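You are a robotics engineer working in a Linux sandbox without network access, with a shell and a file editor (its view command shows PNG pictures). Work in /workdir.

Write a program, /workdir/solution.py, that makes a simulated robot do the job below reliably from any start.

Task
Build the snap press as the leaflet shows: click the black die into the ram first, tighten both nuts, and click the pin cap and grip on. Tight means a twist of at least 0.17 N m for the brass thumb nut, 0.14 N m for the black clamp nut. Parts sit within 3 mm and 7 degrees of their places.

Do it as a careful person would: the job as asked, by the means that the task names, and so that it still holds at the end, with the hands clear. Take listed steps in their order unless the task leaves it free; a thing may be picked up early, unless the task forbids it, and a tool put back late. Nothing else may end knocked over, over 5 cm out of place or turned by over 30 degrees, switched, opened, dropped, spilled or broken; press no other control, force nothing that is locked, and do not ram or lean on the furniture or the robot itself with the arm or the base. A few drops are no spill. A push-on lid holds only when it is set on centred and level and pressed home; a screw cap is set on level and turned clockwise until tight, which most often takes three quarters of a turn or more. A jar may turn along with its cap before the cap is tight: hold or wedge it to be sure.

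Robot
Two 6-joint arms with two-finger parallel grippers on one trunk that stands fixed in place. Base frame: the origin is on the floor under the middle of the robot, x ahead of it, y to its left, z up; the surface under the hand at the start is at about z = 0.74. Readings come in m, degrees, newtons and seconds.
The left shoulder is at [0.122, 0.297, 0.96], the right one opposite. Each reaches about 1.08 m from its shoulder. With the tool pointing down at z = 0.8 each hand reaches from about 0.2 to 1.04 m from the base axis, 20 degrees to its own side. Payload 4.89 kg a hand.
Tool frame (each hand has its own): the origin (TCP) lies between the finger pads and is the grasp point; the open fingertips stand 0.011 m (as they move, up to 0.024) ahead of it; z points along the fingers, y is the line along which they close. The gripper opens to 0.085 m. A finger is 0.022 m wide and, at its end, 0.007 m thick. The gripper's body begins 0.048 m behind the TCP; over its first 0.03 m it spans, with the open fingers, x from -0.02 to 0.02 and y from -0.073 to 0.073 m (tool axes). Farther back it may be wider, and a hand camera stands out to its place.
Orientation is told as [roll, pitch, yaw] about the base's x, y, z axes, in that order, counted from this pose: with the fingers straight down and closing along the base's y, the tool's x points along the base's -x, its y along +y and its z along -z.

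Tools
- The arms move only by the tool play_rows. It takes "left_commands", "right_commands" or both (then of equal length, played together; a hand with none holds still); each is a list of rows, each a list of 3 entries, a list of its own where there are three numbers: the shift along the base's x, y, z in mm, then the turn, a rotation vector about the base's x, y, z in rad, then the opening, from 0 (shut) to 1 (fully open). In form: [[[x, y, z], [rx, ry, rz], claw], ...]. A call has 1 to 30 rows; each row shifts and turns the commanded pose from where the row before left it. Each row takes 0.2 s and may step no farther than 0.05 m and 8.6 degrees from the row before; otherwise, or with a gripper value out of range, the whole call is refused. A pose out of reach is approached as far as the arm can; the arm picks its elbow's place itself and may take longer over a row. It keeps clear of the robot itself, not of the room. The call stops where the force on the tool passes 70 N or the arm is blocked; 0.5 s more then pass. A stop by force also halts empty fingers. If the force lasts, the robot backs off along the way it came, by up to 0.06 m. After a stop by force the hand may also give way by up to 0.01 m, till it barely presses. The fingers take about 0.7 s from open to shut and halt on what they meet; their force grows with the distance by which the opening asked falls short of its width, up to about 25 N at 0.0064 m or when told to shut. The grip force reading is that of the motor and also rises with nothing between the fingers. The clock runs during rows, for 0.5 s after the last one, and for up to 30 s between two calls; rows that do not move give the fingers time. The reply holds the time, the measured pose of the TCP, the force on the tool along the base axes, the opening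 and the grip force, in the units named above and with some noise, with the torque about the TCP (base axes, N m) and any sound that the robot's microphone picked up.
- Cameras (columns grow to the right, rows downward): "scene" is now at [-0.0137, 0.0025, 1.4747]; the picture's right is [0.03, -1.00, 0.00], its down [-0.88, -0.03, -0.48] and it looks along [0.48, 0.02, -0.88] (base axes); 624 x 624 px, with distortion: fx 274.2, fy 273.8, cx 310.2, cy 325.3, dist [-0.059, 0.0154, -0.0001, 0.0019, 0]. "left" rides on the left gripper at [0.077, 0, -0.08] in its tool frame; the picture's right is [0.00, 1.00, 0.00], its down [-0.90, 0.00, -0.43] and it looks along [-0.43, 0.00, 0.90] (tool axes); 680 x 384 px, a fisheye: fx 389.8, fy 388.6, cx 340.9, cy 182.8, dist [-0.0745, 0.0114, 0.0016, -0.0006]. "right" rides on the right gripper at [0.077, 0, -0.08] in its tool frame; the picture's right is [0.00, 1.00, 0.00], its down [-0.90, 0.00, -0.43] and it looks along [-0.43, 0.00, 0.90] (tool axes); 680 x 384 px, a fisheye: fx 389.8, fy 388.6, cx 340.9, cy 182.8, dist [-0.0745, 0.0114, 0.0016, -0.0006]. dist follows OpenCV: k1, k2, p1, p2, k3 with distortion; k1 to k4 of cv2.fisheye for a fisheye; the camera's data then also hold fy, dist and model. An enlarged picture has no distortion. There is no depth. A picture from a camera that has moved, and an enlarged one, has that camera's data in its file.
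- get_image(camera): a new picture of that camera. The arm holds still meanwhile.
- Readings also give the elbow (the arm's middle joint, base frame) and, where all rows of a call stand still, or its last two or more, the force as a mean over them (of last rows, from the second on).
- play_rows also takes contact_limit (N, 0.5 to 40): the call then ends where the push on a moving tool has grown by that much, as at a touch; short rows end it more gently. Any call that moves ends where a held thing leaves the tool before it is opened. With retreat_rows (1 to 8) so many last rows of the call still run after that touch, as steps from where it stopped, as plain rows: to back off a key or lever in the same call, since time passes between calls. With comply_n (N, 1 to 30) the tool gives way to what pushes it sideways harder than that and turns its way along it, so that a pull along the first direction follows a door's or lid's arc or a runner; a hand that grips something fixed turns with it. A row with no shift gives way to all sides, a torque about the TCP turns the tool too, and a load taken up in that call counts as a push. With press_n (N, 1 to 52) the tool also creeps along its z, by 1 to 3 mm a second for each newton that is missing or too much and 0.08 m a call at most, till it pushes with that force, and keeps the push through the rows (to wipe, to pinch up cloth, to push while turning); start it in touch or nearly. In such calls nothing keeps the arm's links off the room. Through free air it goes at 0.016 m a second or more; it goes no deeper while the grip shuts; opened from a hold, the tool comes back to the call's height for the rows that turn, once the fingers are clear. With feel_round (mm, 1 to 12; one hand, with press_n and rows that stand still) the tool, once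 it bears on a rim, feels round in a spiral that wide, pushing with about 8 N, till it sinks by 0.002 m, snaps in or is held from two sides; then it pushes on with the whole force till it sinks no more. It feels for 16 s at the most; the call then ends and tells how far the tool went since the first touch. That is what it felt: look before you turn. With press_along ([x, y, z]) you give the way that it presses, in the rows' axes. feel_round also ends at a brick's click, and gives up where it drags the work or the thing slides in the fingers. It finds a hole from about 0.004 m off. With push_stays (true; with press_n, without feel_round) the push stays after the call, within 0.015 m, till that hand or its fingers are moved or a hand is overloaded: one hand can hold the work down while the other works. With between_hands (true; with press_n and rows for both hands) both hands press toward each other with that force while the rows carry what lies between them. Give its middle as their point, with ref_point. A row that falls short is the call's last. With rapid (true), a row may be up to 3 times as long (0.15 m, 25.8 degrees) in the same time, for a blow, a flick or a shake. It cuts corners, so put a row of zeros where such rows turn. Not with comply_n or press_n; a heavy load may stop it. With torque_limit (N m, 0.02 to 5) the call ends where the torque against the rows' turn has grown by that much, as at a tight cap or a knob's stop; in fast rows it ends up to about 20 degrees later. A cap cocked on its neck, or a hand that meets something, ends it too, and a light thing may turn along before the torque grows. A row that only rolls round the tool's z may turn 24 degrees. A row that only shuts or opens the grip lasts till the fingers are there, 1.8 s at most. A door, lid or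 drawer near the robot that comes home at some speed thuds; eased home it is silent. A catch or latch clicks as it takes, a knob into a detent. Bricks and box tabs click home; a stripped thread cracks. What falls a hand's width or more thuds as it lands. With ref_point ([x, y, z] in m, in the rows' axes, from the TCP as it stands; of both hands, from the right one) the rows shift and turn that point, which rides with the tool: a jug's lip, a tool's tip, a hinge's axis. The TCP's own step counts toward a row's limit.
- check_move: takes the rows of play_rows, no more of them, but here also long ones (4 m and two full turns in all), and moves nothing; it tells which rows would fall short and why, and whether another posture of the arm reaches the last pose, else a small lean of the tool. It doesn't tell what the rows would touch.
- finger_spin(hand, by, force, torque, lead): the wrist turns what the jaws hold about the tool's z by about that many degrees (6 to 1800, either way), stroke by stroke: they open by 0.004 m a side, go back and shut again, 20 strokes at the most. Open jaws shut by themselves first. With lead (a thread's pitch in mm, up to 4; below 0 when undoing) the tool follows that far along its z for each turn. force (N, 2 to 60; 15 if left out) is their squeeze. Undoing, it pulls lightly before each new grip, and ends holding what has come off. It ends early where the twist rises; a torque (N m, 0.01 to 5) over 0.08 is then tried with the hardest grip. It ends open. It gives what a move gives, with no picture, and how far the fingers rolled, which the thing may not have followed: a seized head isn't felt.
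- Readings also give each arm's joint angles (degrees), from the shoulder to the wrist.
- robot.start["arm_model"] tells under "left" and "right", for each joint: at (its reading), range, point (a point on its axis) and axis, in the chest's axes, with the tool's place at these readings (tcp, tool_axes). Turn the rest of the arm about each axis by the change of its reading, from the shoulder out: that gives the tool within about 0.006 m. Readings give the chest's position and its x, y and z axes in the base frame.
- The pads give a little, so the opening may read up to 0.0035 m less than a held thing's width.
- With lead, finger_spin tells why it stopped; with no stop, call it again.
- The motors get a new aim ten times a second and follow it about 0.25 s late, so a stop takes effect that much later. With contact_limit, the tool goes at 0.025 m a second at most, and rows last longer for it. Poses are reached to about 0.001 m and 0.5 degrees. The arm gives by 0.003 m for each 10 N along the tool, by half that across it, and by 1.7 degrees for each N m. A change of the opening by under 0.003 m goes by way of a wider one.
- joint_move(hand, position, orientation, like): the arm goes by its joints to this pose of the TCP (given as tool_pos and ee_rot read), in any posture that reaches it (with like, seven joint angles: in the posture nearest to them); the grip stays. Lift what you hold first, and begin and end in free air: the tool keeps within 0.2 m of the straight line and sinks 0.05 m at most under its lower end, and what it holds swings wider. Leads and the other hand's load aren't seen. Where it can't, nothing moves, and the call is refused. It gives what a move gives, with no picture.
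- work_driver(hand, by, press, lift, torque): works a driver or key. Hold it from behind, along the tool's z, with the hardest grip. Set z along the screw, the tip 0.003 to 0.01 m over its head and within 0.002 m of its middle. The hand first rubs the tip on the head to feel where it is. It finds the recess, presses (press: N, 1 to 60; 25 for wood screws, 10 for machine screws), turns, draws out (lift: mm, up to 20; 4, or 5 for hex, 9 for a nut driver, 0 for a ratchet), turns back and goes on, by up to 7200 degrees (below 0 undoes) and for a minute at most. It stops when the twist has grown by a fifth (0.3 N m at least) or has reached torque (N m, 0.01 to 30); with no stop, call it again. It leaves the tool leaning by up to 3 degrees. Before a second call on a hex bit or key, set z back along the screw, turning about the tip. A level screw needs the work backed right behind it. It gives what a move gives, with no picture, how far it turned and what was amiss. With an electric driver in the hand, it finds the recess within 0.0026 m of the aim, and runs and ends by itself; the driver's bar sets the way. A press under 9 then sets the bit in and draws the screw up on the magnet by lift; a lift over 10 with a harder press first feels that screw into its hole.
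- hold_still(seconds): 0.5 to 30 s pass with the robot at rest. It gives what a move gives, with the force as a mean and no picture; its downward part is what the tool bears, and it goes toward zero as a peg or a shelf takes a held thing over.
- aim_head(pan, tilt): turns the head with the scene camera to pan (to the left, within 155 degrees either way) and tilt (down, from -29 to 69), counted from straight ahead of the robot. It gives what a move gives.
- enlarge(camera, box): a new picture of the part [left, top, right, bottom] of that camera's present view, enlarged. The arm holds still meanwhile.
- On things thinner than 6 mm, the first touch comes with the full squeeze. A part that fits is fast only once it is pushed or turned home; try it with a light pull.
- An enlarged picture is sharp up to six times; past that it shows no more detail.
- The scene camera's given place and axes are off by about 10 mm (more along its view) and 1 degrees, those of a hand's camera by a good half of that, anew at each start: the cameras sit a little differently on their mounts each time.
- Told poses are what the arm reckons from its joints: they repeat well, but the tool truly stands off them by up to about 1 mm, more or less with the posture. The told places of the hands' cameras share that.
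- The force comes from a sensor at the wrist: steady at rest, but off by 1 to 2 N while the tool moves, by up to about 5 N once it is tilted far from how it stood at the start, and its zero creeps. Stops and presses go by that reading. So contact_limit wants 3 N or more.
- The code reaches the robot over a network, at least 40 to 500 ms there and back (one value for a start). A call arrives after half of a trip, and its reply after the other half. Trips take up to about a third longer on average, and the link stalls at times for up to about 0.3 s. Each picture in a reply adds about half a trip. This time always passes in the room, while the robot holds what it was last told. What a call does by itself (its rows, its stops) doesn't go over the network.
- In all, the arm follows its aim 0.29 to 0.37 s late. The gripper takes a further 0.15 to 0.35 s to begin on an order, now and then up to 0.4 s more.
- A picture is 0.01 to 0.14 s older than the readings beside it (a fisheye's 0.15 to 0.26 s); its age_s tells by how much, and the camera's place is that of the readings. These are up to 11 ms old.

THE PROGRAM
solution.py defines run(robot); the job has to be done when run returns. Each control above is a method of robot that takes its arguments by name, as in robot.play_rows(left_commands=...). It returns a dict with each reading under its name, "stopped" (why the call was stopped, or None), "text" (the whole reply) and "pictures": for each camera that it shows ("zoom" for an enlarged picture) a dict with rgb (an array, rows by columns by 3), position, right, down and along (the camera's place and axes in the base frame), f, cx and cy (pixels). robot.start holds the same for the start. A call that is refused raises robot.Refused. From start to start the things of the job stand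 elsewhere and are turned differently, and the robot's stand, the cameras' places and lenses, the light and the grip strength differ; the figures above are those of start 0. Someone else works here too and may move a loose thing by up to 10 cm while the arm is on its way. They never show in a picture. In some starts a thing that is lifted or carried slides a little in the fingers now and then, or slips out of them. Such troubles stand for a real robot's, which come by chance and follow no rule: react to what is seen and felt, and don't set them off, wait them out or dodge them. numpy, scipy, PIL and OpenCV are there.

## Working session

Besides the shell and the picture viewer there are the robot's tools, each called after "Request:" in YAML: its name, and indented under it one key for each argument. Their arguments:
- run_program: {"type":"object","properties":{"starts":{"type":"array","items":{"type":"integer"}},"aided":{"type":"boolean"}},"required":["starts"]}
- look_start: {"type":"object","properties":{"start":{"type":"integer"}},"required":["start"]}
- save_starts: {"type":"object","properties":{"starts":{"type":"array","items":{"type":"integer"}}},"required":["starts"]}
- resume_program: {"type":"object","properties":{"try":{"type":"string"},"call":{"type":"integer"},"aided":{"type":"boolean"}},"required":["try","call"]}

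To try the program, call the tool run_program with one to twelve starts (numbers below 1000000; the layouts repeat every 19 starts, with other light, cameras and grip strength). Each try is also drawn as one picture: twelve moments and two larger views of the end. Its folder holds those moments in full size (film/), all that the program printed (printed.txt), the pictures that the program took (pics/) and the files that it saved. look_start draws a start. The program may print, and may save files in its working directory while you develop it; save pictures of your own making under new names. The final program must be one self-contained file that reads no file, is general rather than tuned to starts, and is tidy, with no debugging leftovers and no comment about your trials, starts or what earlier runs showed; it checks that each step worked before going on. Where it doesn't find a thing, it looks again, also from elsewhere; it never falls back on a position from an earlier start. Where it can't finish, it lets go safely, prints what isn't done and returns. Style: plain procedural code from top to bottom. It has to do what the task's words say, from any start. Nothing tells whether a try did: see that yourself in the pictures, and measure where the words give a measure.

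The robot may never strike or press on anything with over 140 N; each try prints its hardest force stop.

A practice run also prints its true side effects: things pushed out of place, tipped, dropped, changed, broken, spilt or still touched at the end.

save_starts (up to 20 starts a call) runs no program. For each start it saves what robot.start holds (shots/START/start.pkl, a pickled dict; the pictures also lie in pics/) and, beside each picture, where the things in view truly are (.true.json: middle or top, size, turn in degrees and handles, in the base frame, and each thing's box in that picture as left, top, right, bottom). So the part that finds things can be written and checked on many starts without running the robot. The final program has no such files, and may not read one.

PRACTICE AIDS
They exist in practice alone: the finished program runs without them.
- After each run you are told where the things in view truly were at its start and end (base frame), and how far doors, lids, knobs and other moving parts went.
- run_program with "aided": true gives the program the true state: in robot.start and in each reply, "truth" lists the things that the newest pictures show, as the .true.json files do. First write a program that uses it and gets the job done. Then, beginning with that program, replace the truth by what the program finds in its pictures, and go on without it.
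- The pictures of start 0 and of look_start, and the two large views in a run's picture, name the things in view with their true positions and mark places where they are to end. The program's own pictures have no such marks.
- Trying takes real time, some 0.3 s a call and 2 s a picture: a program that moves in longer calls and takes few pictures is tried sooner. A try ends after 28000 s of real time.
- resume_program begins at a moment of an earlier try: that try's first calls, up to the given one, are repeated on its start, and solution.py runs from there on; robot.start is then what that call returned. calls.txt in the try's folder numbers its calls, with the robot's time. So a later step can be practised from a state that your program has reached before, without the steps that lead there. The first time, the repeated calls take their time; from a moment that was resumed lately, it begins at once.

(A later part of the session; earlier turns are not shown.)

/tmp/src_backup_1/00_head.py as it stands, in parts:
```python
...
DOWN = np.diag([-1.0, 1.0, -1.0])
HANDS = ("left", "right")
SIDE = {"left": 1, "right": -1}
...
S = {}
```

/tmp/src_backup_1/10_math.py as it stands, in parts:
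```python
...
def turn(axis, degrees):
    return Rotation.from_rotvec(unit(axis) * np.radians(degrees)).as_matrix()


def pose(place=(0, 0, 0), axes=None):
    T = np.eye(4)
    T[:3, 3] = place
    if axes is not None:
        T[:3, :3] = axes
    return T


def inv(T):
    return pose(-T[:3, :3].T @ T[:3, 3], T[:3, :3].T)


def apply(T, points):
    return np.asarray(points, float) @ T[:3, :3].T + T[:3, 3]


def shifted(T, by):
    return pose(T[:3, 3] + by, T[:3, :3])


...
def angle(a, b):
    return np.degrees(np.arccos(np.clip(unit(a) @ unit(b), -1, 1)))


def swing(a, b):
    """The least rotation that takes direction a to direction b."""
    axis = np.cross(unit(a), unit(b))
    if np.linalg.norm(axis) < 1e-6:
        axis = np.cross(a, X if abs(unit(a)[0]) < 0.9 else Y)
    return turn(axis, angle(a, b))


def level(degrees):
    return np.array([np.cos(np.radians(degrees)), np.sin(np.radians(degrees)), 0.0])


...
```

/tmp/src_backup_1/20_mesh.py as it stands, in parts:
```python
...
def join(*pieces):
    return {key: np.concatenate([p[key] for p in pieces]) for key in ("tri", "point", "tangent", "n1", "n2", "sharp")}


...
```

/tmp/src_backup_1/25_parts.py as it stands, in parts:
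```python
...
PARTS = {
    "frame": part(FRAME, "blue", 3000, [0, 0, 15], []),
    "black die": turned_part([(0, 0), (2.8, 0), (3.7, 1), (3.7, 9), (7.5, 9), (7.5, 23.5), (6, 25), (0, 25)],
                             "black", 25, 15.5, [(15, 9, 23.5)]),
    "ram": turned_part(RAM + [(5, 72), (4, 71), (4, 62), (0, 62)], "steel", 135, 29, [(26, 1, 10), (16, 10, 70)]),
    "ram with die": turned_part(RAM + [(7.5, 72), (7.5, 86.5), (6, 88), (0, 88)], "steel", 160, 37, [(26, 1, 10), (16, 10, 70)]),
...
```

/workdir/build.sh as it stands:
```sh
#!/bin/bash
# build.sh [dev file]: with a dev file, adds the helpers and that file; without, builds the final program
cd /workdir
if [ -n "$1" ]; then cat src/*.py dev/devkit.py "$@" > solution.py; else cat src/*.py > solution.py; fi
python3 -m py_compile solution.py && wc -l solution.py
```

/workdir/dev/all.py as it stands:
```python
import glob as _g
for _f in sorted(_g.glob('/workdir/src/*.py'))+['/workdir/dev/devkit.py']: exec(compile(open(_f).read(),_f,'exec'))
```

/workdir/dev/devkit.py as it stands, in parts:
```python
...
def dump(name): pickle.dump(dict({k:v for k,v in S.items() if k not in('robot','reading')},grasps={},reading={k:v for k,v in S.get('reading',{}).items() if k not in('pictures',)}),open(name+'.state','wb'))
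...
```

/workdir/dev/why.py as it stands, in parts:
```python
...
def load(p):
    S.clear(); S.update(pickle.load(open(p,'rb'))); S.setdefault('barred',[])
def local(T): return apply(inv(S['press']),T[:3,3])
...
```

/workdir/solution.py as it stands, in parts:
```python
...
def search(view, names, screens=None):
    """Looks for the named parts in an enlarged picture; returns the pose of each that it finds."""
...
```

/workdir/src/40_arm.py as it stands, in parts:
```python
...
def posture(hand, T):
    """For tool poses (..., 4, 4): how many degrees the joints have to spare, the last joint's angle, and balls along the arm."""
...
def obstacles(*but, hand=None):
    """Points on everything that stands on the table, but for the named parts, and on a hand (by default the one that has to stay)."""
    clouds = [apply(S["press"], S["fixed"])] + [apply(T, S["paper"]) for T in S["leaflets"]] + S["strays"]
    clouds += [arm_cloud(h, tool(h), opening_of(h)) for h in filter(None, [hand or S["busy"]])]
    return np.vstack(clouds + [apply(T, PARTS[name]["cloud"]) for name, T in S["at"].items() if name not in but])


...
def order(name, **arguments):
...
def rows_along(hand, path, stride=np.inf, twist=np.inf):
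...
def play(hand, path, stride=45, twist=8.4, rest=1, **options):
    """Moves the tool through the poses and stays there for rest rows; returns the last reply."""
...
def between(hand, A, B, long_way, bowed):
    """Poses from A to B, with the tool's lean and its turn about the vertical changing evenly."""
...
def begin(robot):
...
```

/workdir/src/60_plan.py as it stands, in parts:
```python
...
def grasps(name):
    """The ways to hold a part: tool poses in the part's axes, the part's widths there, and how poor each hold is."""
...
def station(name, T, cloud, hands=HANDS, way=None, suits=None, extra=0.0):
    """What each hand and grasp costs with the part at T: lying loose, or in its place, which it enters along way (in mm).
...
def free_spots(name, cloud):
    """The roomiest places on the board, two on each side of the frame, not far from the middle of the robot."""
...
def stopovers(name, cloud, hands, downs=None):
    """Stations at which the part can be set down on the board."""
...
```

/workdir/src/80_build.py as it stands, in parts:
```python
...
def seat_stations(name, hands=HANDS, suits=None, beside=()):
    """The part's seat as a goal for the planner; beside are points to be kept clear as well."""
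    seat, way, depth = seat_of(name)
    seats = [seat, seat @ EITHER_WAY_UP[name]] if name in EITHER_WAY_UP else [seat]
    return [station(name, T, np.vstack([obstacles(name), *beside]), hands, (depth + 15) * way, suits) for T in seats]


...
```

```bash
cd /workdir; cat > /tmp/e.py <<'E'
exec(open('dev/why.py').read())
load('runs/044_start7/trouble70.state')
name='brass die'
print({n:local(T).round() for n,T in S['at'].items()})
cloud=obstacles(name)
st=station(name,S['at'][name],cloud)
print(np.isfinite(st['best']).sum(1))
stops=stopovers(name,cloud,HANDS); print(len(stops), [ (apply(inv(S['press']),s)).round() for s in free_spots(name,cloud)])
print(PARTS[name]['rests'])
g=seat_stations(name); print([np.isfinite(x['best']).sum(1) for x in g])
G,w,poor=grasps(name)
lean=lambda g: round(angle(G[g][:3,2],Z))
print('start leans',sorted({lean(i) for i in np.nonzero(np.isfinite(st['best']).any(0))[0]}))
print('goal leans',sorted({lean(i) for i in np.nonzero(np.isfinite(g[0]['best']).any(0))[0]}))
for p in stops[:30:2]: print(local(p['spins'][0]).round(),p['spins'][0][:3,2].round(1),sorted({lean(i) for i in np.nonzero(np.isfinite(p['best']).any(0))[0]}), np.isfinite(p['best']+st['best']).sum(1), np.isfinite(p['best']+g[0]['best']).sum(1))
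E
python3 /tmp/e.py
```

```text
{'lever': array([  70., -110.,   22.]), 'pin': array([ -30., -176.,   18.]), 'clamp nut': array([ -69., -381.,    0.]), 'head': array([ 98., 479.,  -6.]), 'thumb nut': array([  -6., -280.,    0.]), 'cap': array([  16., -323.,    0.]), 'brass die': array([152.,  75.,  15.]), 'grip': array([ -71., -118.,    0.]), 'edge guide': array([-20., 286.,   0.]), 'spring': array([-141.,   67.,   -1.]), 'ram with die': array([-56., 181.,   0.])}
[39 39]
104 [array([ 70., 160.,   0.]), array([-140., -200.,    0.]), array([-140.,  330.,    0.]), array([  80., -400.,    0.])]
[array([0., 0., 1.]), array([ 1.,  0., -0.]), array([ 0.88,  0.  , -0.47]), array([ 0.,  0., -1.])]
[array([528, 528])]
start leans [0, 15, 30, 45, 60]
goal leans [105, 120, 135, 150, 165, 180]
[ 70. 160.  24.] [ 0.  0. -1.] [0, 15, 30, 45, 60] [39 39] [0 0]
[ 57. 152.  11.] [0.9 0.5 0. ] [30, 45, 60, 75, 90, 105, 120, 135, 150] [0 0] [83  0]
[ 70. 145.  11.] [0. 1. 0.] [30, 45, 60, 75, 90, 105, 120, 135, 150] [0 0] [83 14]
[ 84. 153.  11.] [-0.9  0.5  0. ] [30, 45, 60, 75, 90, 105, 120, 135, 150] [0 0] [66 83]
[ 84. 168.  11.] [-0.9 -0.5  0. ] [30, 45, 60, 75, 90, 105, 120, 135, 150] [0 0] [82 52]
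[ 70. 176.  11.] [-0. -1.  0.] [30, 45, 60, 75, 90, 105, 120, 135, 150] [0 0] [83 83]
[ 57. 168.  11.] [ 0.9 -0.5  0. ] [30, 45, 60, 75, 90, 105, 120, 135, 150] [0 0] [83 66]
[ 58. 153.   4.] [0.8 0.4 0.5] [60, 75, 90, 105, 120, 135, 150, 165, 180] [0 0] [244  91]
[ 70. 146.   4.] [0.  0.9 0.5] [60, 75, 90, 105, 120, 135, 150, 165, 180] [0 0] [244 164]
[ 83. 153.   4.] [-0.8  0.4  0.5] [60, 75, 90, 105, 120, 135, 150, 165, 180] [0 0] [232 244]
[ 83. 167.   4.] [-0.8 -0.4  0.5] [60, 75, 90, 105, 120, 135, 150, 165] [0 0] [232 201]
[ 70. 174.   4.] [-0.  -0.9  0.5] [60, 75, 90, 105, 120, 135, 150, 165, 180] [0 0] [244 244]
[ 58. 167.   4.] [ 0.8 -0.4  0.5] [60, 75, 90, 105, 120, 135, 150, 165, 180] [0 0] [244 232]
[-140. -200.   24.] [ 0.  0. -1.] [0, 15, 30, 45, 60] [39 39] [0 0]
[-153. -208.   11.] [0.9 0.5 0. ] [30, 45, 60, 75, 90, 105, 120, 135, 150] [0 0] [83 41]
```

```bash
cd /workdir; for d in runs/043_start* runs/044_start*; do echo "== $d"; grep -E "loose .*moved ([6-9]\.|[0-9][0-9]+\.)|LOST|sought" $d/log.txt | sed 's/  */ /g' | cut -c1-170; done; ls shots | tr '\n' ' '
```

```text
== runs/043_start0
== runs/043_start1
== runs/043_start10
== runs/043_start12
 [94 168s] loose edge guide v27 l 1.23 moved 7.8 [ 0.46 -1.72 -3.59] at [-203.41 37.71 -4.19] tilt 6.2
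LOST thumb nut 14.4
LOST ram with die 7.2
 [358 830s] sought {'ram with die': ([-76.0, -160.0, 14.0], 94, 0.98)}
LOST cap 10.3
 [504 1116s] sought {'cap': ([19.0, 158.0, 10.0], 90, 1.1)}
== runs/043_start3
== runs/043_start4
 [110 170s] sought {'head': ([-41.0, 438.0, -0.0], 0, 0.72)}
 [154 250s] loose edge guide v44 l 1.14 moved 10.5 [ 6.36 0.52 -3.08] at [134.78 314.07 -3.03] tilt 8.4
 [373 822s] loose spring v66 l 1.19 moved 26.2 [ 0.77 0.77 -1.37] at [118.38 135.65 2.74] tilt 90.0
 [418 905s] loose ram with die v77 l 0.93 moved 6.3 [-2.63 -1.63 -0.08] at [-24.37 335.12 13.64] tilt 94.1
== runs/043_start6
 [94 167s] loose black die v23 l 0.95 moved 85.3 [ 15.96 -67.11 -7.97] at [-118.79 -212.31 7.5 ] tilt 90.0
== runs/043_start8
 [82 153s] loose brass die v22 l 1.17 moved 6.7 [6.73 0.34 0.09] at [-74.42 325.5 0.09] tilt 0.0
 [110 215s] loose edge guide v28 l 1.23 moved 7.5 [ 7.11 -1.84 -0.45] at [ 88.73 351.38 -0.28] tilt 0.1
 [222 541s] loose head v40 l 1.15 moved 6.1 [ 5.5 1.84 -0.17] at [-138.63 164.28 -0.05] tilt 0.1
 [321 770s] loose spring v50 l 1.15 moved 6.4 [ 6.31 1.07 -0.04] at [-75.74 264.31 -0.63] tilt 0.0
== runs/044_start0
 [243 558s] loose clamp nut v44 l 0.97 moved 68.7 [ 37.15 -57.72 -0.03] at [-128.09 -234.82 0.02] tilt 0.1
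 _seek(names); note('sought',{n:(local(S['at'][n]).round().tolist(),round(angle(S['at'][n][:3,2],Z)),round(S['scores'][n],2).item()) for n in names})
 _seek(names); note('sought',{n:(local(S['at'][n]).round().tolist(),round(angle(S['at'][n][:3,2],Z)),round(S['scores'][n],2).item()) for n in names})
== runs/044_start1
 [69 136s] loose brass die v22 l 1.17 moved 12.1 [-3.84 -7.23 8.62] at [ 23.91 425.74 0.16] tilt 0.0
 [433 1073s] loose ram with die v71 l 0.72 moved 99.9 [ -9.04 4.77 -23.57] at [ -1.07 302.18 13.7 ] tilt 94.1
 [436 1078s] loose ram with die v72 l 0.85 moved 6.1 [ 1.77 -5.48 0.11] at [ 0.69 296.95 13.81] tilt 94.1
 _seek(names); note('sought',{n:(local(S['at'][n]).round().tolist(),round(angle(S['at'][n][:3,2],Z)),round(S['scores'][n],2).item()) for n in names})
 _seek(names); note('sought',{n:(local(S['at'][n]).round().tolist(),round(angle(S['at'][n][:3,2],Z)),round(S['scores'][n],2).item()) for n in names})
== runs/044_start10
 [52 109s] loose ram v17 l 1.06 moved 6.3 [ 6.08 0.65 -0.05] at [ 58. 440.83 4.73] tilt 94.7
 [121 242s] loose edge guide v32 l 1.07 moved 7.0 [ 4.12 2.37 -2.88] at [-88.81 450.53 -3.95] tilt 8.4
== runs/044_start13
 [344 794s] loose ram with die v55 l 1.13 moved 7.2 [-2.55 4.72 -0.12] at [ 37.57 194.26 13.27] tilt 94.0
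== runs/044_start18
 [62 117s] loose black die v20 l 0.91 moved 108.6 [ 23.63 -87.42 -8.35] at [140.51 80.91 -1.48] tilt 90.1
== runs/044_start2
== runs/044_start5
== runs/044_start6
 [61 112s] sought {'edge guide': ([-80.0, 398.0, 2.0], 3, 1.08)}
LOST cap 11.2
 [442 1080s] sought {'cap': ([-131.0, -256.0, 10.0], 90, 1.08)}
== runs/044_start7
== runs/044_start9
 [61 116s] sought {'edge guide': ([-191.0, 377.0, -2.0], 7, 1.21)}
0 1 10 11 12 13 14 15 16 17 18 2 3 4 5 6 7 8 9 grep: runs/043_start3/log.txt: No such file or directory
```

```bash
cd /workdir; python3 - <<'E'
import json,glob,numpy as np
for s in range(19):
    fs=glob.glob(f'shots/{s}/pics/*scene*.true.json')+glob.glob(f'shots/{s}/*scene*.true.json')
    if not fs: print(s,'none'); continue
    d=json.load(open(fs[0])); d=d if isinstance(d,list) else d.get('things',d)
    T={t['name']:t for t in d}
    if s==0: print(T['brass die'])
    F=np.array(T['press frame']['centre'])*1000
    print(s,F[:2].round(),' '.join('%s(%d,%d,%d)'%(n.split()[-1][:3]+n[:3],*(np.array(t['centre'])*1000-[F[0],F[1],749.3])) for n,t in T.items() if n in('brass die','black die','ram','pin cap','lever grip','brass thumb nut','black clamp nut','return spring')))
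E
```

```text
{'name': 'brass die', 'centre': [0.364, 0.365, 0.761], 'size': [0.022, 0.022, 0.024], 'yaw': -71.0, 'tilt': 0, 'foot_top_z': [0.749, 0.773], 'box': [190, 319, 199, 327]}
0 [437. -50.] diebra(-73,415,11) sprret(-25,350,13) ramram(-62,265,35) nutbra(-215,31,0) nutbla(-163,-177,7) diebla(10,411,11) grilev(-9,-336,29) cappin(-149,14,7)
1 [537. -50.] diebra(21,428,11) sprret(-81,364,13) ramram(-72,289,35) nutbra(-204,-355,0) nutbla(71,-305,7) diebla(-151,394,11) grilev(-212,-254,20) cappin(17,-215,7)
2 [ 587. -100.] diebra(-163,68,11) sprret(-121,40,13) ramram(-108,300,35) nutbra(-3,-145,7) nutbla(40,-367,7) diebla(0,-106,11) grilev(27,-259,29) cappin(-107,-407,7)
3 [ 487. -100.] diebra(-69,-93,11) sprret(12,393,13) ramram(-222,220,26) nutbra(-14,-399,7) nutbla(93,-349,7) diebla(-201,-82,2) grilev(-221,-154,20) cappin(-131,-36,7)
4 [587. -50.] diebra(-49,254,11) sprret(132,137,1) ramram(63,118,35) nutbra(14,129,7) nutbla(-88,-371,7) diebla(-189,-4,-2) grilev(-75,-101,29) cappin(-124,17,7)
5 [ 637. -100.] diebra(3,-136,11) sprret(81,350,13) ramram(-88,258,35) nutbra(-199,-31,0) nutbla(60,-298,7) diebla(-95,-92,11) grilev(-87,-380,29) cappin(9,-193,7)
6 [437.  50.] diebra(-184,-64,2) sprret(-126,61,13) ramram(-219,198,26) nutbra(0,-121,7) nutbla(-25,-328,7) diebla(69,296,11) grilev(10,-460,2) cappin(-124,-266,7)
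7 [537.  50.] diebra(152,75,2) sprret(-141,67,13) ramram(-56,181,35) nutbra(-6,-280,7) nutbla(-69,-381,7) diebla(56,97,11) grilev(-71,-118,29) cappin(16,-323,7)
8 [ 537. -150.] diebra(-81,325,11) sprret(-82,263,13) ramram(-163,111,35) nutbra(-98,-407,7) nutbla(-15,-315,7) diebla(-159,38,11) grilev(-108,-151,29) cappin(-208,15,-1)
9 [487.  50.] diebra(18,129,11) sprret(-211,152,4) ramram(-210,299,26) nutbra(95,-362,7) nutbla(253,-275,0) diebla(32,277,11) grilev(-19,-485,20) cappin(-204,-138,-1)
10 [537. -50.] diebra(-144,-31,11) sprret(153,290,4) ramram(57,477,1) nutbra(-206,-135,0) nutbla(128,-473,0) diebla(-226,375,-1) grilev(-92,-410,29) cappin(-1,-151,7)
11 [ 637. -100.] diebra(-181,79,2) sprret(-204,138,1) ramram(-46,143,35) nutbra(-121,-93,7) nutbla(-55,-126,7) diebla(-140,22,11) grilev(171,-270,20) cappin(-147,-253,7)
12 [537. -50.] diebra(-9,119,11) sprret(-28,426,13) ramram(79,423,35) nutbra(97,-309,7) nutbla(-87,-239,7) diebla(50,359,11) grilev(-49,-364,29) cappin(-108,-378,7)
13 [487. -50.] diebra(-155,230,11) sprret(-65,208,13) ramram(-18,236,35) nutbra(-60,-415,7) nutbla(-196,9,0) diebla(-3,440,2) grilev(103,-402,29) cappin(-81,-112,7)
14 [ 487. -150.] diebra(-152,150,11) sprret(-219,232,4) ramram(-18,406,35) nutbra(-219,-50,0) nutbla(76,-417,7) diebla(-155,241,11) grilev(-85,-416,29) cappin(-121,-10,7)
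15 [ 587. -100.] diebra(-185,88,2) sprret(40,471,4) ramram(157,393,1) nutbra(98,-362,7) nutbla(-213,-5,0) diebla(-109,107,11) grilev(-156,-338,29) cappin(-69,-250,7)
16 [ 587. -100.] diebra(-200,-87,2) sprret(152,347,4) ramram(-188,413,26) nutbra(-135,-246,7) nutbla(-44,-302,7) diebla(115,138,2) grilev(102,-373,29) cappin(-221,-161,-1)
17 [487. -50.] diebra(50,316,11) sprret(47,123,13) ramram(-70,239,35) nutbra(-151,30,7) nutbla(-113,-286,7) diebla(79,210,11) grilev(-47,-393,29) cappin(-91,-343,7)
18 [ 587. -100.] diebra(-77,176,8) sprret(22,455,4) ramram(36,103,35) nutbra(-213,-234,0) nutbla(13,-440,2) diebla(116,183,2) grilev(-154,-157,29) cappin(-206,-175,-1)
```

```bash
cd /workdir; python3 - <<'E'
import json,glob,numpy as np
for s in range(19):
    fs=glob.glob(f'shots/{s}/pics/*scene*.true.json')+glob.glob(f'shots/{s}/*scene*.true.json')
    d=json.load(open(fs[0])); d=d if isinstance(d,list) else d.get('things',d)
    T={t['name']:t for t in d}
    print(s,' '.join('%s:%s'%(n.split()[-1][:3]+n[:3],t.get('tilt')) for n,t in T.items() if n in('brass die','black die','ram','pin cap','lever grip','brass thumb nut','black clamp nut','return spring','press head','edge guide')))
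E
grep -n "brass" runs/044_start7/log.txt | head -5; ls runs/044_start7/pics | head -30
```

```text
0 diebra:0 guiedg:8 heapre:0 sprret:0 ramram:0 nutbra:0 nutbla:0 diebla:0 grilev:0 cappin:0
1 diebra:0 guiedg:0 heapre:6 sprret:0 ramram:0 nutbra:0 nutbla:0 diebla:0 grilev:0 cappin:0
2 diebra:0 guiedg:8 heapre:8 sprret:0 ramram:0 nutbra:0 nutbla:0 diebla:0 grilev:0 cappin:0
3 diebra:0 guiedg:0 heapre:0 sprret:0 ramram:0 nutbra:0 nutbla:0 diebla:0 grilev:0 cappin:0
4 diebra:0 guiedg:8 heapre:9 sprret:90 ramram:0 nutbra:0 nutbla:0 diebla:90 grilev:0 cappin:0
5 diebra:0 guiedg:0 heapre:6 sprret:0 ramram:0 nutbra:0 nutbla:0 diebla:0 grilev:0 cappin:0
6 diebra:0 guiedg:0 heapre:0 sprret:0 ramram:0 nutbra:0 nutbla:0 diebla:0 grilev:90 cappin:0
7 diebra:180 guiedg:0 heapre:8 sprret:0 ramram:0 nutbra:0 nutbla:0 diebla:0 grilev:0 cappin:0
8 diebra:0 guiedg:0 heapre:0 sprret:0 ramram:0 nutbra:0 nutbla:0 diebla:0 grilev:0 cappin:0
9 diebra:0 guiedg:7 heapre:0 sprret:0 ramram:0 nutbra:0 nutbla:0 diebla:0 grilev:0 cappin:0
10 diebra:0 guiedg:9 heapre:0 sprret:0 ramram:95 nutbra:0 nutbla:0 diebla:90 grilev:0 cappin:0
11 diebra:0 guiedg:0 heapre:0 sprret:90 ramram:0 nutbra:0 nutbla:0 diebla:0 grilev:0 cappin:0
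12 diebra:0 guiedg:6 heapre:0 sprret:0 ramram:0 nutbra:0 nutbla:0 diebla:0 grilev:0 cappin:0
13 diebra:0 guiedg:0 heapre:8 sprret:0 ramram:0 nutbra:0 nutbla:0 diebla:0 grilev:0 cappin:0
14 diebra:0 guiedg:0 heapre:0 sprret:0 ramram:0 nutbra:0 nutbla:0 diebla:0 grilev:0 cappin:0
15 diebra:0 guiedg:0 heapre:0 sprret:0 ramram:94 nutbra:0 nutbla:0 diebla:0 grilev:0 cappin:0
16 diebra:0 guiedg:0 heapre:11 sprret:0 ramram:0 nutbra:0 nutbla:0 diebla:0 grilev:0 cappin:0
17 diebra:0 guiedg:11 heapre:0 sprret:0 ramram:0 nutbra:0 nutbla:0 diebla:0 grilev:0 cappin:0
18 diebra:62 guiedg:0 heapre:0 sprret:0 ramram:0 nutbra:0 nutbla:38 diebla:0 grilev:0 cappin:0
12:TROUBLE 68 no hand can take the brass die to its place
18:    ("put the brass die in the anvil", lambda: put_on("brass die")),
33:RuntimeError: no hand can take the brass die to its place
34:TROUBLE 70 no hand can take the brass die to its place
40:    ("put the brass die in the anvil", lambda: put_on("brass die")),
000_left.json
000_left.png
000_right.json
000_right.png
000_scene.json
000_scene.png
008_scene.json
008_scene.png
010_scene.json
010_scene.png
011_zoom.json
011_zoom.png
012_zoom.json
012_zoom.png
013_zoom.json
013_zoom.png
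014_zoom.json
014_zoom.png
015_zoom.json
015_zoom.png
016_zoom.json
016_zoom.png
017_zoom.json
017_zoom.png
018_zoom.json
018_zoom.png
024_zoom.json
024_zoom.png
027_zoom.json
027_zoom.png
```

```bash
cd /workdir; grep -n -A60 "== 2 put" runs/044_start9/log.txt | sed 's/  */ /g' | cut -c1-260 | head -50
```

```text
23: [101 192s] == 2 put the brass die in the anvil True
24- [101 192s] plan edge guide (7.9, [('left', 62), ('left', 60)]) 1.4s
25- [105 204s] loose edge guide v36 l 1.29 moved 2.4 [ 0.74 -0.9 -1.75] at [-189.91 376.19 -3.74] tilt 6.3
26- [110 213s] in hand edge guide v37 l 1.25 mid [-9.3 0.03 37.1 ] d [-0.48 0.03 -0.85] [-0.12 0.16 0.12] op 44.0 Fz -0.7 tool [ 0.73 -0.59 0.33]
27- [110 213s] vantage edge guide [0. 0. 0.] tool z [ 0.87 0. -0.5 ] x [0.5 0. 0.87]
28- [111 213s] check_move uld fall short: row 2, 3, 4, 5, 6, 7, 8, 9, 10, 11, 12, 13, 14, 15, 16, 17, 18, 19, 20, 21, 22, 23, 24 (row 2: the arm would meet the robot's body; short by 0.01 m and 0.0 degrees; another posture of the arm reaches the last pose)
29- [112 213s] check_move ld fall short: row 2, 3, 4, 5, 6, 7, 8, 9, 10, 11, 12, 13, 14, 15, 16, 17, 18, 19, 20, 21, 22, 23, 24 (row 2: the arm would meet the robot's body; short by 0.008 m and 0.0 degrees; another posture of the arm reaches the last pose)
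30- [113 213s] check_move ld fall short: row 2, 3, 4, 5, 6, 7, 8, 9, 10, 11, 12, 13, 14, 15, 16, 17, 18, 19, 20, 21, 22, 23, 24 (row 2: the arm would meet the robot's body; short by 0.007 m and 0.0 degrees; another posture of the arm reaches the last pose)
31- [115 217s] check_move left hand would fall short: row 12, 13, 14, 15, 16, 17, 18, 19 (row 12: the arm would meet the robot's body; short by 0.028 m and 18.0 degrees; another posture of the arm reaches the last pose)
32- [116 217s] check_move left hand would fall short: row 13 (row 13: the arm would meet the robot's body; short by 0.04 m and 25.0 degrees; another posture of the arm reaches the last pose)
33- [121 235s] in hand edge guide v38 l 1.22 mid [-8.79 0.13 36.77] d [ 0.51 0.1 -0.33] [-0.09 0.3 0.3 ] op 44.0 Fz -2.1 tool [0.67 0.35 0.24]
34- [122 235s] sight frame v39 s 0.73 n 178 d seat [ 0.06 -0.53 -0.04] [0.01 0.01 0. ]
35- [124 242s] play_rows left {'contact_limit': 10} at [-39.17 -0.66 56.7 ] F [-0.7 1.9 -2. ] M [-0.11 0.08 -0.19] op 44.0 {}
36- [125 245s] play_rows left {'contact_limit': 14.0} at [-39.17 -0.66 56.7 ] F [-0.8 1.6 -1.8] M [-0.09 0.1 -0.15] op 44.0 {}
37- [126 258s] play_rows left {'press_n': 10, 'press_along': [-0.0001, 0.0002, -1.0], 'feel_round': 3} at [-39.07 -0.66 56.7 ] F [-0.52 1.98 -1.96] M [-0.12 0.11 -0.2 ] op 44.0 {}
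38- [126 258s] slid edge guide False off [-0.07 -0.19 10.54] origin [-7.02 -0.72 25.5 ] load [-0.52 0.5 0.2 ]
39- [127 261s] vantage edge guide [0. 0. 0.] tool z [ 0.86 0. -0.5 ] x [0.5 0.01 0.86]
40- [130 264s] in hand edge guide v40 l 1.20 mid [-8.63 0.14 36.68] d [ 0.15 0.02 -0.09] [ 0.06 -0.24 0.15] op 44.0 Fz -2.3 tool [0.26 0.01 0.49]
41- [131 264s] sight frame v41 s 0.75 n 179 d seat [-0.03 -0.57 -0.07] [0. 0.01 0.02]
42- [135 275s] play_rows left {'contact_limit': 10} at [-39.97 -0.86 59.6 ] F [ 0.1 2.3 -1.9] M [-0.14 0.11 -0.25] op 44.0 {}
43- [136 279s] play_rows left {'contact_limit': 14.0} at [-39.97 -0.86 59.6 ] F [-0.2 2.3 -1.9] M [-0.13 0.09 -0.24] op 44.0 {}
44- [137 292s] play_rows left {'press_n': 10, 'press_along': [-0.0002, 0.0, -1.0], 'feel_round': 3} at [-39.97 -0.86 59.6 ] F [-0.15 2.41 -1.84] M [-0.14 0.08 -0.26] op 44.0 {}
45- [137 292s] slid edge guide False off [-0.58 -0.37 13.96] origin [-7.61 -0.94 28.9 ] load [-0.02 -0.17 0.63]
46- [138 294s] vantage edge guide [0. 0. 0.] tool z [ 0.87 0. -0.5 ] x [0.5 0.01 0.87]
47- [141 297s] in hand edge guide v42 l 1.20 mid [-8.44 0.17 36.73] d [0.19 0.03 0.05] [ 0.01 -0.06 0.06] op 44.0 Fz -2.0 tool [0.43 0.14 0.15]
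48- [142 297s] sight frame v43 s 0.74 n 178 d seat [ 0.16 -0.72 -0.02] [-0. 0.01 0.03]
49- [144 305s] play_rows left {'contact_limit': 10} at [-39.07 -0.76 58.2 ] F [-0.2 2.1 -2.6] M [-0.11 0.04 -0.22] op 44.0 {}
50- [145 308s] play_rows left {'contact_limit': 14.0} at [-39.07 -0.76 58.2 ] F [-0.1 2.2 -2.4] M [-0.11 0.06 -0.23] op 44.0 {}
51- [146 321s] play_rows left {'press_n': 10, 'press_along': [-0.0001, -0.0, -1.0], 'feel_round': 3} at [-39.07 -0.36 55.5 ] F [-0.41 1.96 -2.45] M [-0.11 0.02 -0.2 ] op 44.0 {}
52- [146 321s] slid edge guide False off [-0.06 0.23 9.62] origin [-6.9 -0.49 24.6 ] load [-0.51 -0.3 -0.4 ]
53- [147 323s] vantage edge guide [0. 0. 0.] tool z [ 0.87 0. -0.5 ] x [0.5 0.01 0.87]
54- [150 325s] in hand edge guide v44 l 1.20 mid [-8.19 0.18 36.63] d [ 0.25 0.01 -0.11] [ 0.04 -0.01 -0.05] op 44.0 Fz -2.1 tool [0.38 0.01 0.05]
55- [151 325s] sight frame v45 s 0.76 n 177 d seat [ 0.22 -0.5 -0.03] [0.01 0.01 0.03]
56- [155 337s] play_rows left {'contact_limit': 10} at [-39.17 -0.56 57.4 ] F [ 0.2 1.8 -1.9] M [-0.07 0.1 -0.15] op 44.0 {}
57- [156 340s] play_rows left {'contact_limit': 14.0} at [-39.17 -0.56 57.4 ] F [-0.1 1.8 -1.6] M [-0.09 0.12 -0.18] op 44.0 {}
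58- [157 353s] play_rows left {'press_n': 10, 'press_along': [-0.0002, 0.0001, -1.0], 'feel_round': 3} at [-39.17 -0.56 57.4 ] F [-0.26 1.91 -1.93] M [-0.12 0.05 -0.25] op 44.0 {}
59- [157 353s] slid edge guide False off [ 0.02 -0.27 12.02] origin [-6.76 -0.76 26.99] load [-0.31 -0.08 1.02]
60- [158 355s] vantage edge guide [0. 0. 0.] tool z [ 0.87 0. -0.5 ] x [0.5 0.01 0.87]
61- [161 357s] in hand edge guide v46 l 1.21 mid [-8.05 0.28 36.56] d [ 0.14 0.09 -0.07] [ 0.07 -0.11 -0.23] op 44.0 Fz -2.9 tool [0.4 0.3 0.08]
62- [162 357s] sight frame v47 s 0.77 n 179 d seat [ 0.19 -0.7 -0.04] [0.01 0.01 0.04]
63- [165 367s] play_rows left {'contact_limit': 10} at [-38.77 -0.56 59.3 ] F [ 0. 1.9 -2.2] M [-0.11 0.06 -0.2 ] op 44.0 {}
64- [166 370s] play_rows left {'contact_limit': 14.0} at [-38.77 -0.56 59.3 ] F [ 0.3 2.2 -2. ] M [-0.12 0.11 -0.23] op 44.0 {}
65- [167 383s] play_rows left {'press_n': 10, 'press_along': [-0.0002, 0.0002, -1.0], 'feel_round': 3} at [-38.77 -0.56 59.3 ] F [ 0.14 2.07 -2.22] M [-0.09 0.09 -0.18] op 44.0 {}
66- [167 383s] slid edge guide False off [ 0.56 -0.1 14.18] origin [-6.25 -0.8 29.15] load [-0.08 -0.13 0.25]
67- [168 386s] vantage edge guide [0. 0. 0.] tool z [ 0.87 0. -0.5 ] x [0.5 0.01 0.87]
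68- [171 388s] in hand edge guide v48 l 1.21 mid [-7.94 0.3 36.51] d [ 0.11 0.03 -0.05] [-0. -0.04 -0.07] op 44.0 Fz -2.2 tool [ 0.16 0.12 -0.06]
69- [172 388s] sight frame v49 s 0.76 n 185 d seat [ 0.07 -0.69 -0.05] [-0. 0.01 0.03]
70- [174 396s] play_rows left {'contact_limit': 10} at [-39.37 -0.36 60.6 ] F [-0.5 2.4 -2.6] M [-0.14 -0.02 -0.25] op 44.0 {}
71- [175 400s] play_rows left {'contact_limit': 14.0} at [-39.37 -0.36 60.6 ] F [ 0.1 2.2 -2.1] M [-0.12 0.09 -0.21] op 44.0 {}
72- [176 413s] play_rows left {'press_n': 10, 'press_along': [-0.0002, -0.0, -1.0], 'feel_round': 3} at [-39.37 -0.36 60.6 ] F [-0.03 2.31 -2.17] M [-0.09 0.09 -0.18] op 44.0 {}
```

```bash
cd /workdir; cat > dev/body.py <<'E'
def run(robot):
    begin(robot)
    for hand in HANDS:
        play(hand,[pose([520,SIDE[hand]*690,1089],DOWN)],rest=2)
    rng=np.random.default_rng(1); out=[]
    for hand in HANDS:
        play(hand,[pose([600,SIDE[hand]*200,1000],DOWN)],rest=2)
        n=0
        while n<(420 if hand=='left' else 200):
            lean=rng.choice([0,20,40,50,60,75,88]); way=rng.uniform(-110,110)
            R=swing(-Z,np.sin(np.radians(lean))*level(way)-np.cos(np.radians(lean))*Z)@turn(Z,rng.uniform(-180,180))@DOWN
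            A=pose([650,SIDE[hand]*rng.uniform(-380,620),rng.uniform(750,1050)],R)
            path=between(hand,S['aim'][hand],A,0,0)
            sp,roll,_=posture(hand,np.array(path))
            if sp.min()<3 or np.abs(np.diff(roll)).max()>90 if len(roll)>1 else True: continue
            path=[path[i] for i in np.unique(np.linspace(len(path)-1,0,4).astype(int))]
            k=len(path); path+=[shifted(A,-X*(100+16*i)) for i in range(25)]
            try: t=order('check_move',**{hand+'_commands':rows_along(hand,path)})['text']
            except robot.Refused as e: t=str(e)
            out.append((hand,path,k,t)); n+=1
        play(hand,[pose([520,SIDE[hand]*690,1089],DOWN)],rest=2)
    pickle.dump((out,S['arm']),open('body.pkl','wb'))
E
./build.sh dev/body.py; grep -n "^12[3-6]\b" runs/044_start9/calls.txt | cut -c1-400
```

```text
2074 solution.py
123:123 238.2 s play_rows
124:124 242.3 s play_rows
125:125 245.3 s play_rows
126:126 258.3 s play_rows
```

Request:
run_program:
  starts: [0]

```text
start 0: the program ran to its end; ended at 152 s after 626 calls; force stops 0; side effects: none; picture: runs/045_start0/film.png
truly, at the start (base frame, m): brass die middle [0.364, 0.365, 0.761], turned -71.0 degrees; edge guide middle [0.243, 0.252, 0.76], turned 70.0 degrees; press head middle [0.45, 0.092, 0.796], turned -89.0 degrees; return spring middle [0.412, 0.3, 0.763], turned -34.0 degrees; ram middle [0.375, 0.215, 0.785], turned -57.0 degrees; press lever middle [0.507, -0.232, 0.771], turned 0.0 degrees; pivot pin middle [0.407, -0.253, 0.767], turned -102.0 degrees; brass thumb nut middle [0.222, -0.019, 0.749], turned -101.0 degrees; black clamp nut middle [0.274, -0.227, 0.757], turned 47.0 degrees; black die middle [0.447, 0.361, 0.761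], turned -169.0 degrees; lever grip middle [0.428, -0.386, 0.779], turned 121.0 degrees; pin cap middle [0.288, -0.036, 0.757], turned 54.0 degrees; snap press leaflet middle [0.707, -0.088, 0.873], turned -102.0 degrees; press frame middle [0.437, -0.05, 0.809], turned -90.0 degrees; snap press kit board middle [0.407, -0.05, 0.755], turned -90.0 degrees
truly, at the end (base frame, m): brass die middle [0.364, 0.365, 0.761], turned -71.0 degrees; edge guide middle [0.243, 0.252, 0.76], turned 70.0 degrees; press head middle [0.45, 0.092, 0.796], turned -89.0 degrees; return spring middle [0.412, 0.3, 0.763], turned -34.0 degrees; ram middle [0.375, 0.215, 0.785], turned -57.0 degrees; press lever middle [0.507, -0.232, 0.771], turned 0.0 degrees; pivot pin middle [0.407, -0.253, 0.767], turned -102.0 degrees; brass thumb nut middle [0.222, -0.019, 0.749], turned -101.0 degrees; black clamp nut middle [0.274, -0.227, 0.757], turned 47.0 degrees; black die middle [0.447, 0.361, 0.761], turned -169.0 degrees; lever grip middle [0.428, -0.386, 0.779], turned 121.0 degrees; pin cap middle [0.288, -0.036, 0.757], turned 54.0 degrees
```

```bash
cd /workdir; cat > /tmp/b.py <<'E'
exec(open('dev/all.py').read())
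import collections
out,S['arm']=pickle.load(open('runs/045_start0/body.pkl','rb'))
print(S['arm'])
why=collections.Counter(); rows=[]
for hand,path,k,t in out:
    m=re.search(r'\(row (\d+): ([^;)]*)',t)
    if not m: why['ok']+=1; continue
    i=int(m[1])-1; why[m[2]]+=1
    if i<=k: why['early']+=1; 
    sp,last,balls=posture(hand,path[i]); sp0=posture(hand,np.array(path[:i+1]))[0].min()
    rows.append((hand,i-k,m[2],sp0,path[i],balls*[1,SIDE[hand],1]))
print(why)
for r in rows:
    if r[3]>0:
        b=r[5]; d=np.hypot(b[:,0],b[:,1]); j=d.argmin()
        print(r[0][0],r[1],r[2][-16:],'sp %.0f'%r[3],'tcp',(r[4][:3,3]*[1,SIDE[r[0]],1]).round(),'z',(r[4][:3,2]*[1,SIDE[r[0]],1]).round(1),'ball',j,b[j].round(),'d %.0f'%d[j],'other %.0f'%np.hypot(b[:,0]-60,b[:,1]+420).min(),'own %.0f'%np.hypot(b[:,0]-60,b[:,1]-420).min())
E
python3 /tmp/b.py > /tmp/b.txt; head -3 /tmp/b.txt; wc -l /tmp/b.txt; tail -n +4 /tmp/b.txt | sed 's/  */ /g' | shuf -n 60 --random-source=solution.py | sort -k3,4
```

```text
{'left': {'base': array([ 60.2, 420. , 959.8]), 'aside': np.float64(133.93333000000004), 'upper': np.float64(425.0288614871741), 'fore': np.float64(392.0310809869723), 'wrist': np.float64(100.0780027447284), 'tool': np.float64(242.04354000000004)}, 'right': {'base': array([  60.2, -420. ,  959.8]), 'aside': np.float64(133.97544), 'upper': np.float64(425.0122911143272), 'fore': np.float64(391.9896565187219), 'wrist': np.float64(100.05898753768707), 'tool': np.float64(242.04866000000004)}}
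Counter({"the arm would meet the robot's body": 344, 'ok': 147, 'the arm would meet the other arm': 61, 'joint 6 at its end (1 is at the shoulder': 38, 'early': 35, 'joint 4 at its end (1 is at the shoulder': 28, "the arm can't take that pose from this posture": 2})
l 18 et the other arm sp 11 tcp [ 262. -246.  871.] z [ 0.  0. -1.] ball 3 [ 215. -158. 1113.] d 267 other 267 own 481
280 /tmp/b.txt
l -1 at the shoulder sp 27 tcp [650. 576. 809.] z [ 0.9 0.5 -0. ] ball 3 [439. 451. 717.] d 629 other 950 own 356
l 0 at the shoulder sp 22 tcp [550. 427. 775.] z [ 1. 0.1 -0.3] ball 3 [294. 380. 742.] d 481 other 834 own 196
l 13 at the shoulder sp 18 tcp [342. 45. 966.] z [ 0.9 -0.4 -0. ] ball 1 [119. 138. 974.] d 182 other 548 own 251
l 5 at the shoulder sp 6 tcp [470. 336. 917.] z [ 0.9 0.3 -0.3] ball 3 [218. 273. 883.] d 349 other 711 own 169
l 6 at the shoulder sp 16 tcp [454. 101. 847.] z [ 0.8 -0.6 -0.3] ball 3 [238. 246. 814.] d 342 other 676 own 210
l 11 et the other arm sp 20 tcp [374. -82. 866.] z [ 0.5 0.6 -0.6] ball 3 [ 218. -150. 1065.] d 265 other 277 own 481
l 11 et the other arm sp 34 tcp [ 374. -311. 971.] z [ 0.9 -0.5 -0. ] ball 3 [ 166. -181. 879.] d 246 other 258 own 524
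l 15 et the other arm sp 26 tcp [ 310. -332. 929.] z [ 0.1 -0.9 -0.5] ball 3 [263. -77. 968.] d 274 other 347 own 448
l 15 et the other arm sp 41 tcp [ 310. -354. 792.] z [ 0.5 -0.6 -0.6] ball 3 [ 166. -150. 872.] d 224 other 239 own 500
l 19 et the other arm sp 34 tcp [ 246. -176. 856.] z [ 0. 0. -1.] ball 3 [ 196. -89. 1098.] d 216 other 307 own 416
l 19 et the other arm sp 6 tcp [ 246. -291. 868.] z [-0.1 -1. -0.3] ball 3 [251. -31. 837.] d 253 other 372 own 433
l 21 et the other arm sp 32 tcp [ 214. -278. 856.] z [-0.2 -0.6 -0.8] ball 3 [209. -55. 993.] d 217 other 318 own 409
l 6 et the other arm sp 21 tcp [ 454. -263. 907.] z [ 0.7 0.2 -0.6] ball 7 [ 308. -80. 1103.] d 318 other 240 own 558
r 18 et the other arm sp 25 tcp [262. -51. 928.] z [ 0.3 0.7 -0.6] ball 3 [ 169. -157. 1149.] d 230 other 239 own 466
r 24 et the other arm sp 20 tcp [ 166. -216. 991.] z [-0.3 -0.7 -0.6] ball 3 [ 180. 26. 1091.] d 182 other 373 own 306
r 3 et the other arm sp 27 tcp [ 502. -364. 837.] z [ 0.8 -0.2 -0.5] ball 7 [ 345. -108. 957.] d 361 other 265 own 600
l -1 the robot's body sp 10 tcp [650. 567. 855.] z [-0.2 0.8 -0.5] ball 3 [596. 350. 992.] d 691 other 938 own 447
l -1 the robot's body sp 4 tcp [650. -89. 797.] z [ 0.5 0.8 -0.3] ball 7 [517. -74. 974.] d 522 other 467 own 673
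l 0 the robot's body sp 11 tcp [550. 227. 760.] z [ 0.5 0.7 -0.5] ball 3 [339. 107. 860.] d 356 other 597 own 373
l 1 the robot's body sp 11 tcp [534. 301. 855.] z [ 0.7 0.6 -0.3] ball 3 [308. 171. 831.] d 352 other 641 own 325
l 10 the robot's body sp 1 tcp [390. 44. 923.] z [ 0.9 0.2 -0.3] ball 3 [129. 48. 909.] d 137 other 426 own 327
l 10 the robot's body sp 3 tcp [390. 364. 910.] z [ 0.8 0.5 -0.3] ball 3 [158. 247. 881.] d 293 other 669 own 146
l 12 the robot's body sp 0 tcp [358. 488. 872.] z [ 0.3 0.8 -0.5] ball 3 [207. 288. 945.] d 354 other 723 own 145
l 12 the robot's body sp 1 tcp [ 358. 309. 1028.] z [ 0.8 0.1 -0.6] ball 3 [ 109. 289. 1107.] d 309 other 711 own 17
l 12 the robot's body sp 47 tcp [ 358. -334. 802.] z [ 0.6 -0.7 -0.5] ball 3 [ 197. -130. 837.] d 236 other 284 own 495
l 13 the robot's body sp 42 tcp [ 342. -307. 827.] z [ 0.5 -0.8 -0.3] ball 3 [200. -89. 793.] d 219 other 321 own 470
l 14 the robot's body sp 11 tcp [326. 185. 814.] z [ 0.7 0.4 -0.5] ball 1 [145. 79. 935.] d 165 other 506 own 227
l 16 the robot's body sp 4 tcp [294. 484. 772.] z [ 0.5 -0.7 -0.5] ball 7 [ 47. 577. 1093.] d 579 other 997 own 158
l 16 the robot's body sp 6 tcp [ 294. 346. 1010.] z [ 0.3 -0.7 -0.6] ball 7 [ 48. 349. 1227.] d 352 other 769 own 13
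l 17 the robot's body sp 0 tcp [ 278. 77. 1032.] z [ 0.3 -0.8 -0.5] ball 3 [ 120. 278. 1087.] d 303 other 664 own 23
l 17 the robot's body sp 10 tcp [278. 373. 851.] z [ 0. -1. -0.] ball 0 [277. 560. 858.] d 625 other 1004 own 232
l 18 the robot's body sp 0 tcp [262. 377. 844.] z [-0. 0.3 -0.9] ball 3 [ 164. 290. 1071.] d 333 other 718 own 14
l 18 the robot's body sp 0 tcp [262. 97. 942.] z [ 0.4 -0.5 -0.8] ball 0 [ 193. 195. 1085.] d 274 other 629 own 18
l 18 the robot's body sp 12 tcp [262. 267. 850.] z [-0.2 -1. -0. ] ball 0 [303. 449. 856.] d 542 other 903 own 212
l 18 the robot's body sp 20 tcp [262. 373. 863.] z [-0.2 -1. -0. ] ball 0 [301. 555. 870.] d 632 other 1005 own 249
l 19 the robot's body sp 13 tcp [246. 427. 820.] z [ 0.1 -1. -0.3] ball 7 [ 88. 625. 1094.] d 631 other 1042 own 206
l 19 the robot's body sp 27 tcp [ 246. -338. 782.] z [ 0.3 -0.7 -0.6] ball 3 [ 156. -105. 862.] d 188 other 257 own 464
l 19 the robot's body sp 31 tcp [ 246. 433. 1027.] z [-0.1 -0.8 -0.6] ball 7 [ 86. 492. 1283.] d 500 other 913 own 77
l 19 the robot's body sp 6 tcp [246. 352. 931.] z [ 0. 0. -1.] ball 3 [ 154. 314. 1173.] d 349 other 740 own 13
l 20 the robot's body sp 21 tcp [ 230. -118. 754.] z [ 0.2 0.3 -0.9] ball 3 [ 146. -99. 1001.] d 176 other 264 own 432
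l 20 the robot's body sp 25 tcp [230. 6. 756.] z [ 0. 0. -1.] ball 3 [166. 83. 998.] d 186 other 458 own 278
l 20 the robot's body sp 29 tcp [ 230. 481. 1013.] z [-0. -0.6 -0.8] ball 7 [ 69. 471. 1281.] d 476 other 891 own 51
l 20 the robot's body sp 3 tcp [230. 542. 874.] z [ 0. 0. -1.] ball 7 [ 48. 372. 1158.] d 375 other 792 own 5
l 21 the robot's body sp 0 tcp [214. 105. 810.] z [ 0.2 -0.3 -0.9] ball 0 [175. 155. 986.] d 234 other 587 own 110
l 21 the robot's body sp 1 tcp [214. 222. 817.] z [ 0. 0. -1.] ball 3 [ 120. 256. 1059.] d 283 other 660 own 38
l 21 the robot's body sp 18 tcp [214. 117. 779.] z [ 0.1 0.3 -0.9] ball 3 [ 124. 118. 1025.] d 171 other 476 own 224
l 22 the robot's body sp 22 tcp [ 198. -128. 814.] z [-0.1 -0.8 -0.6] ball 3 [165. 114. 909.] d 200 other 461 own 283
l 22 the robot's body sp 22 tcp [198. 531. 772.] z [-0.3 -0.8 -0.5] ball 7 [ 116. 672. 1090.] d 681 other 1093 own 258
l 22 the robot's body sp 7 tcp [198. 357. 948.] z [-0. 0.3 -0.9] ball 3 [ 100. 282. 1179.] d 300 other 703 own 7
l 22 the robot's body sp 9 tcp [198. 130. 793.] z [ 0. 0. -1.] ball 2 [ 160. 162. 1035.] d 228 other 567 own 138
l 23 the robot's body sp 30 tcp [ 182. 485. 1008.] z [-0.3 -0.7 -0.6] ball 7 [ 78. 512. 1272.] d 518 other 932 own 93
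l 23 the robot's body sp 5 tcp [182. 575. 940.] z [ 0. 0. -1.] ball 7 [ 66. 348. 1190.] d 354 other 768 own 14
l 24 the robot's body sp 0 tcp [166. -8. 893.] z [-0.2 -0.8 -0.5] ball 0 [206. 149. 987.] d 254 other 587 own 134
l 6 the robot's body sp 8 tcp [454. 123. 773.] z [ 0.9 0.3 -0.3] ball 3 [196. 84. 752.] d 213 other 496 own 337
l 8 the robot's body sp 1 tcp [422. 512. 876.] z [ 0.8 -0.4 -0.5] ball 7 [ 74. 489. 1141.] d 494 other 909 own 70
l 8 the robot's body sp 17 tcp [422. 65. 783.] z [ 0.7 -0.5 -0.5] ball 3 [204. 207. 818.] d 291 other 623 own 220
r -1 the robot's body sp 10 tcp [650. 130. 813.] z [ 0.4 0.8 -0.5] ball 3 [465. 0. 945.] d 465 other 584 own 492
r 0 the robot's body sp 11 tcp [550. 26. 906.] z [ 1. 0.2 -0. ] ball 3 [310. -26. 814.] d 311 other 466 own 454
r 10 the robot's body sp 4 tcp [ 390. 340. 1026.] z [ 0.9 0.4 -0. ] ball 3 [169. 233. 935.] d 288 other 661 own 170
r 22 the robot's body sp 6 tcp [198. -83. 807.] z [ 0. -0. -1.] ball 3 [ 148. 4. 1049.] d 148 other 364 own 330
```

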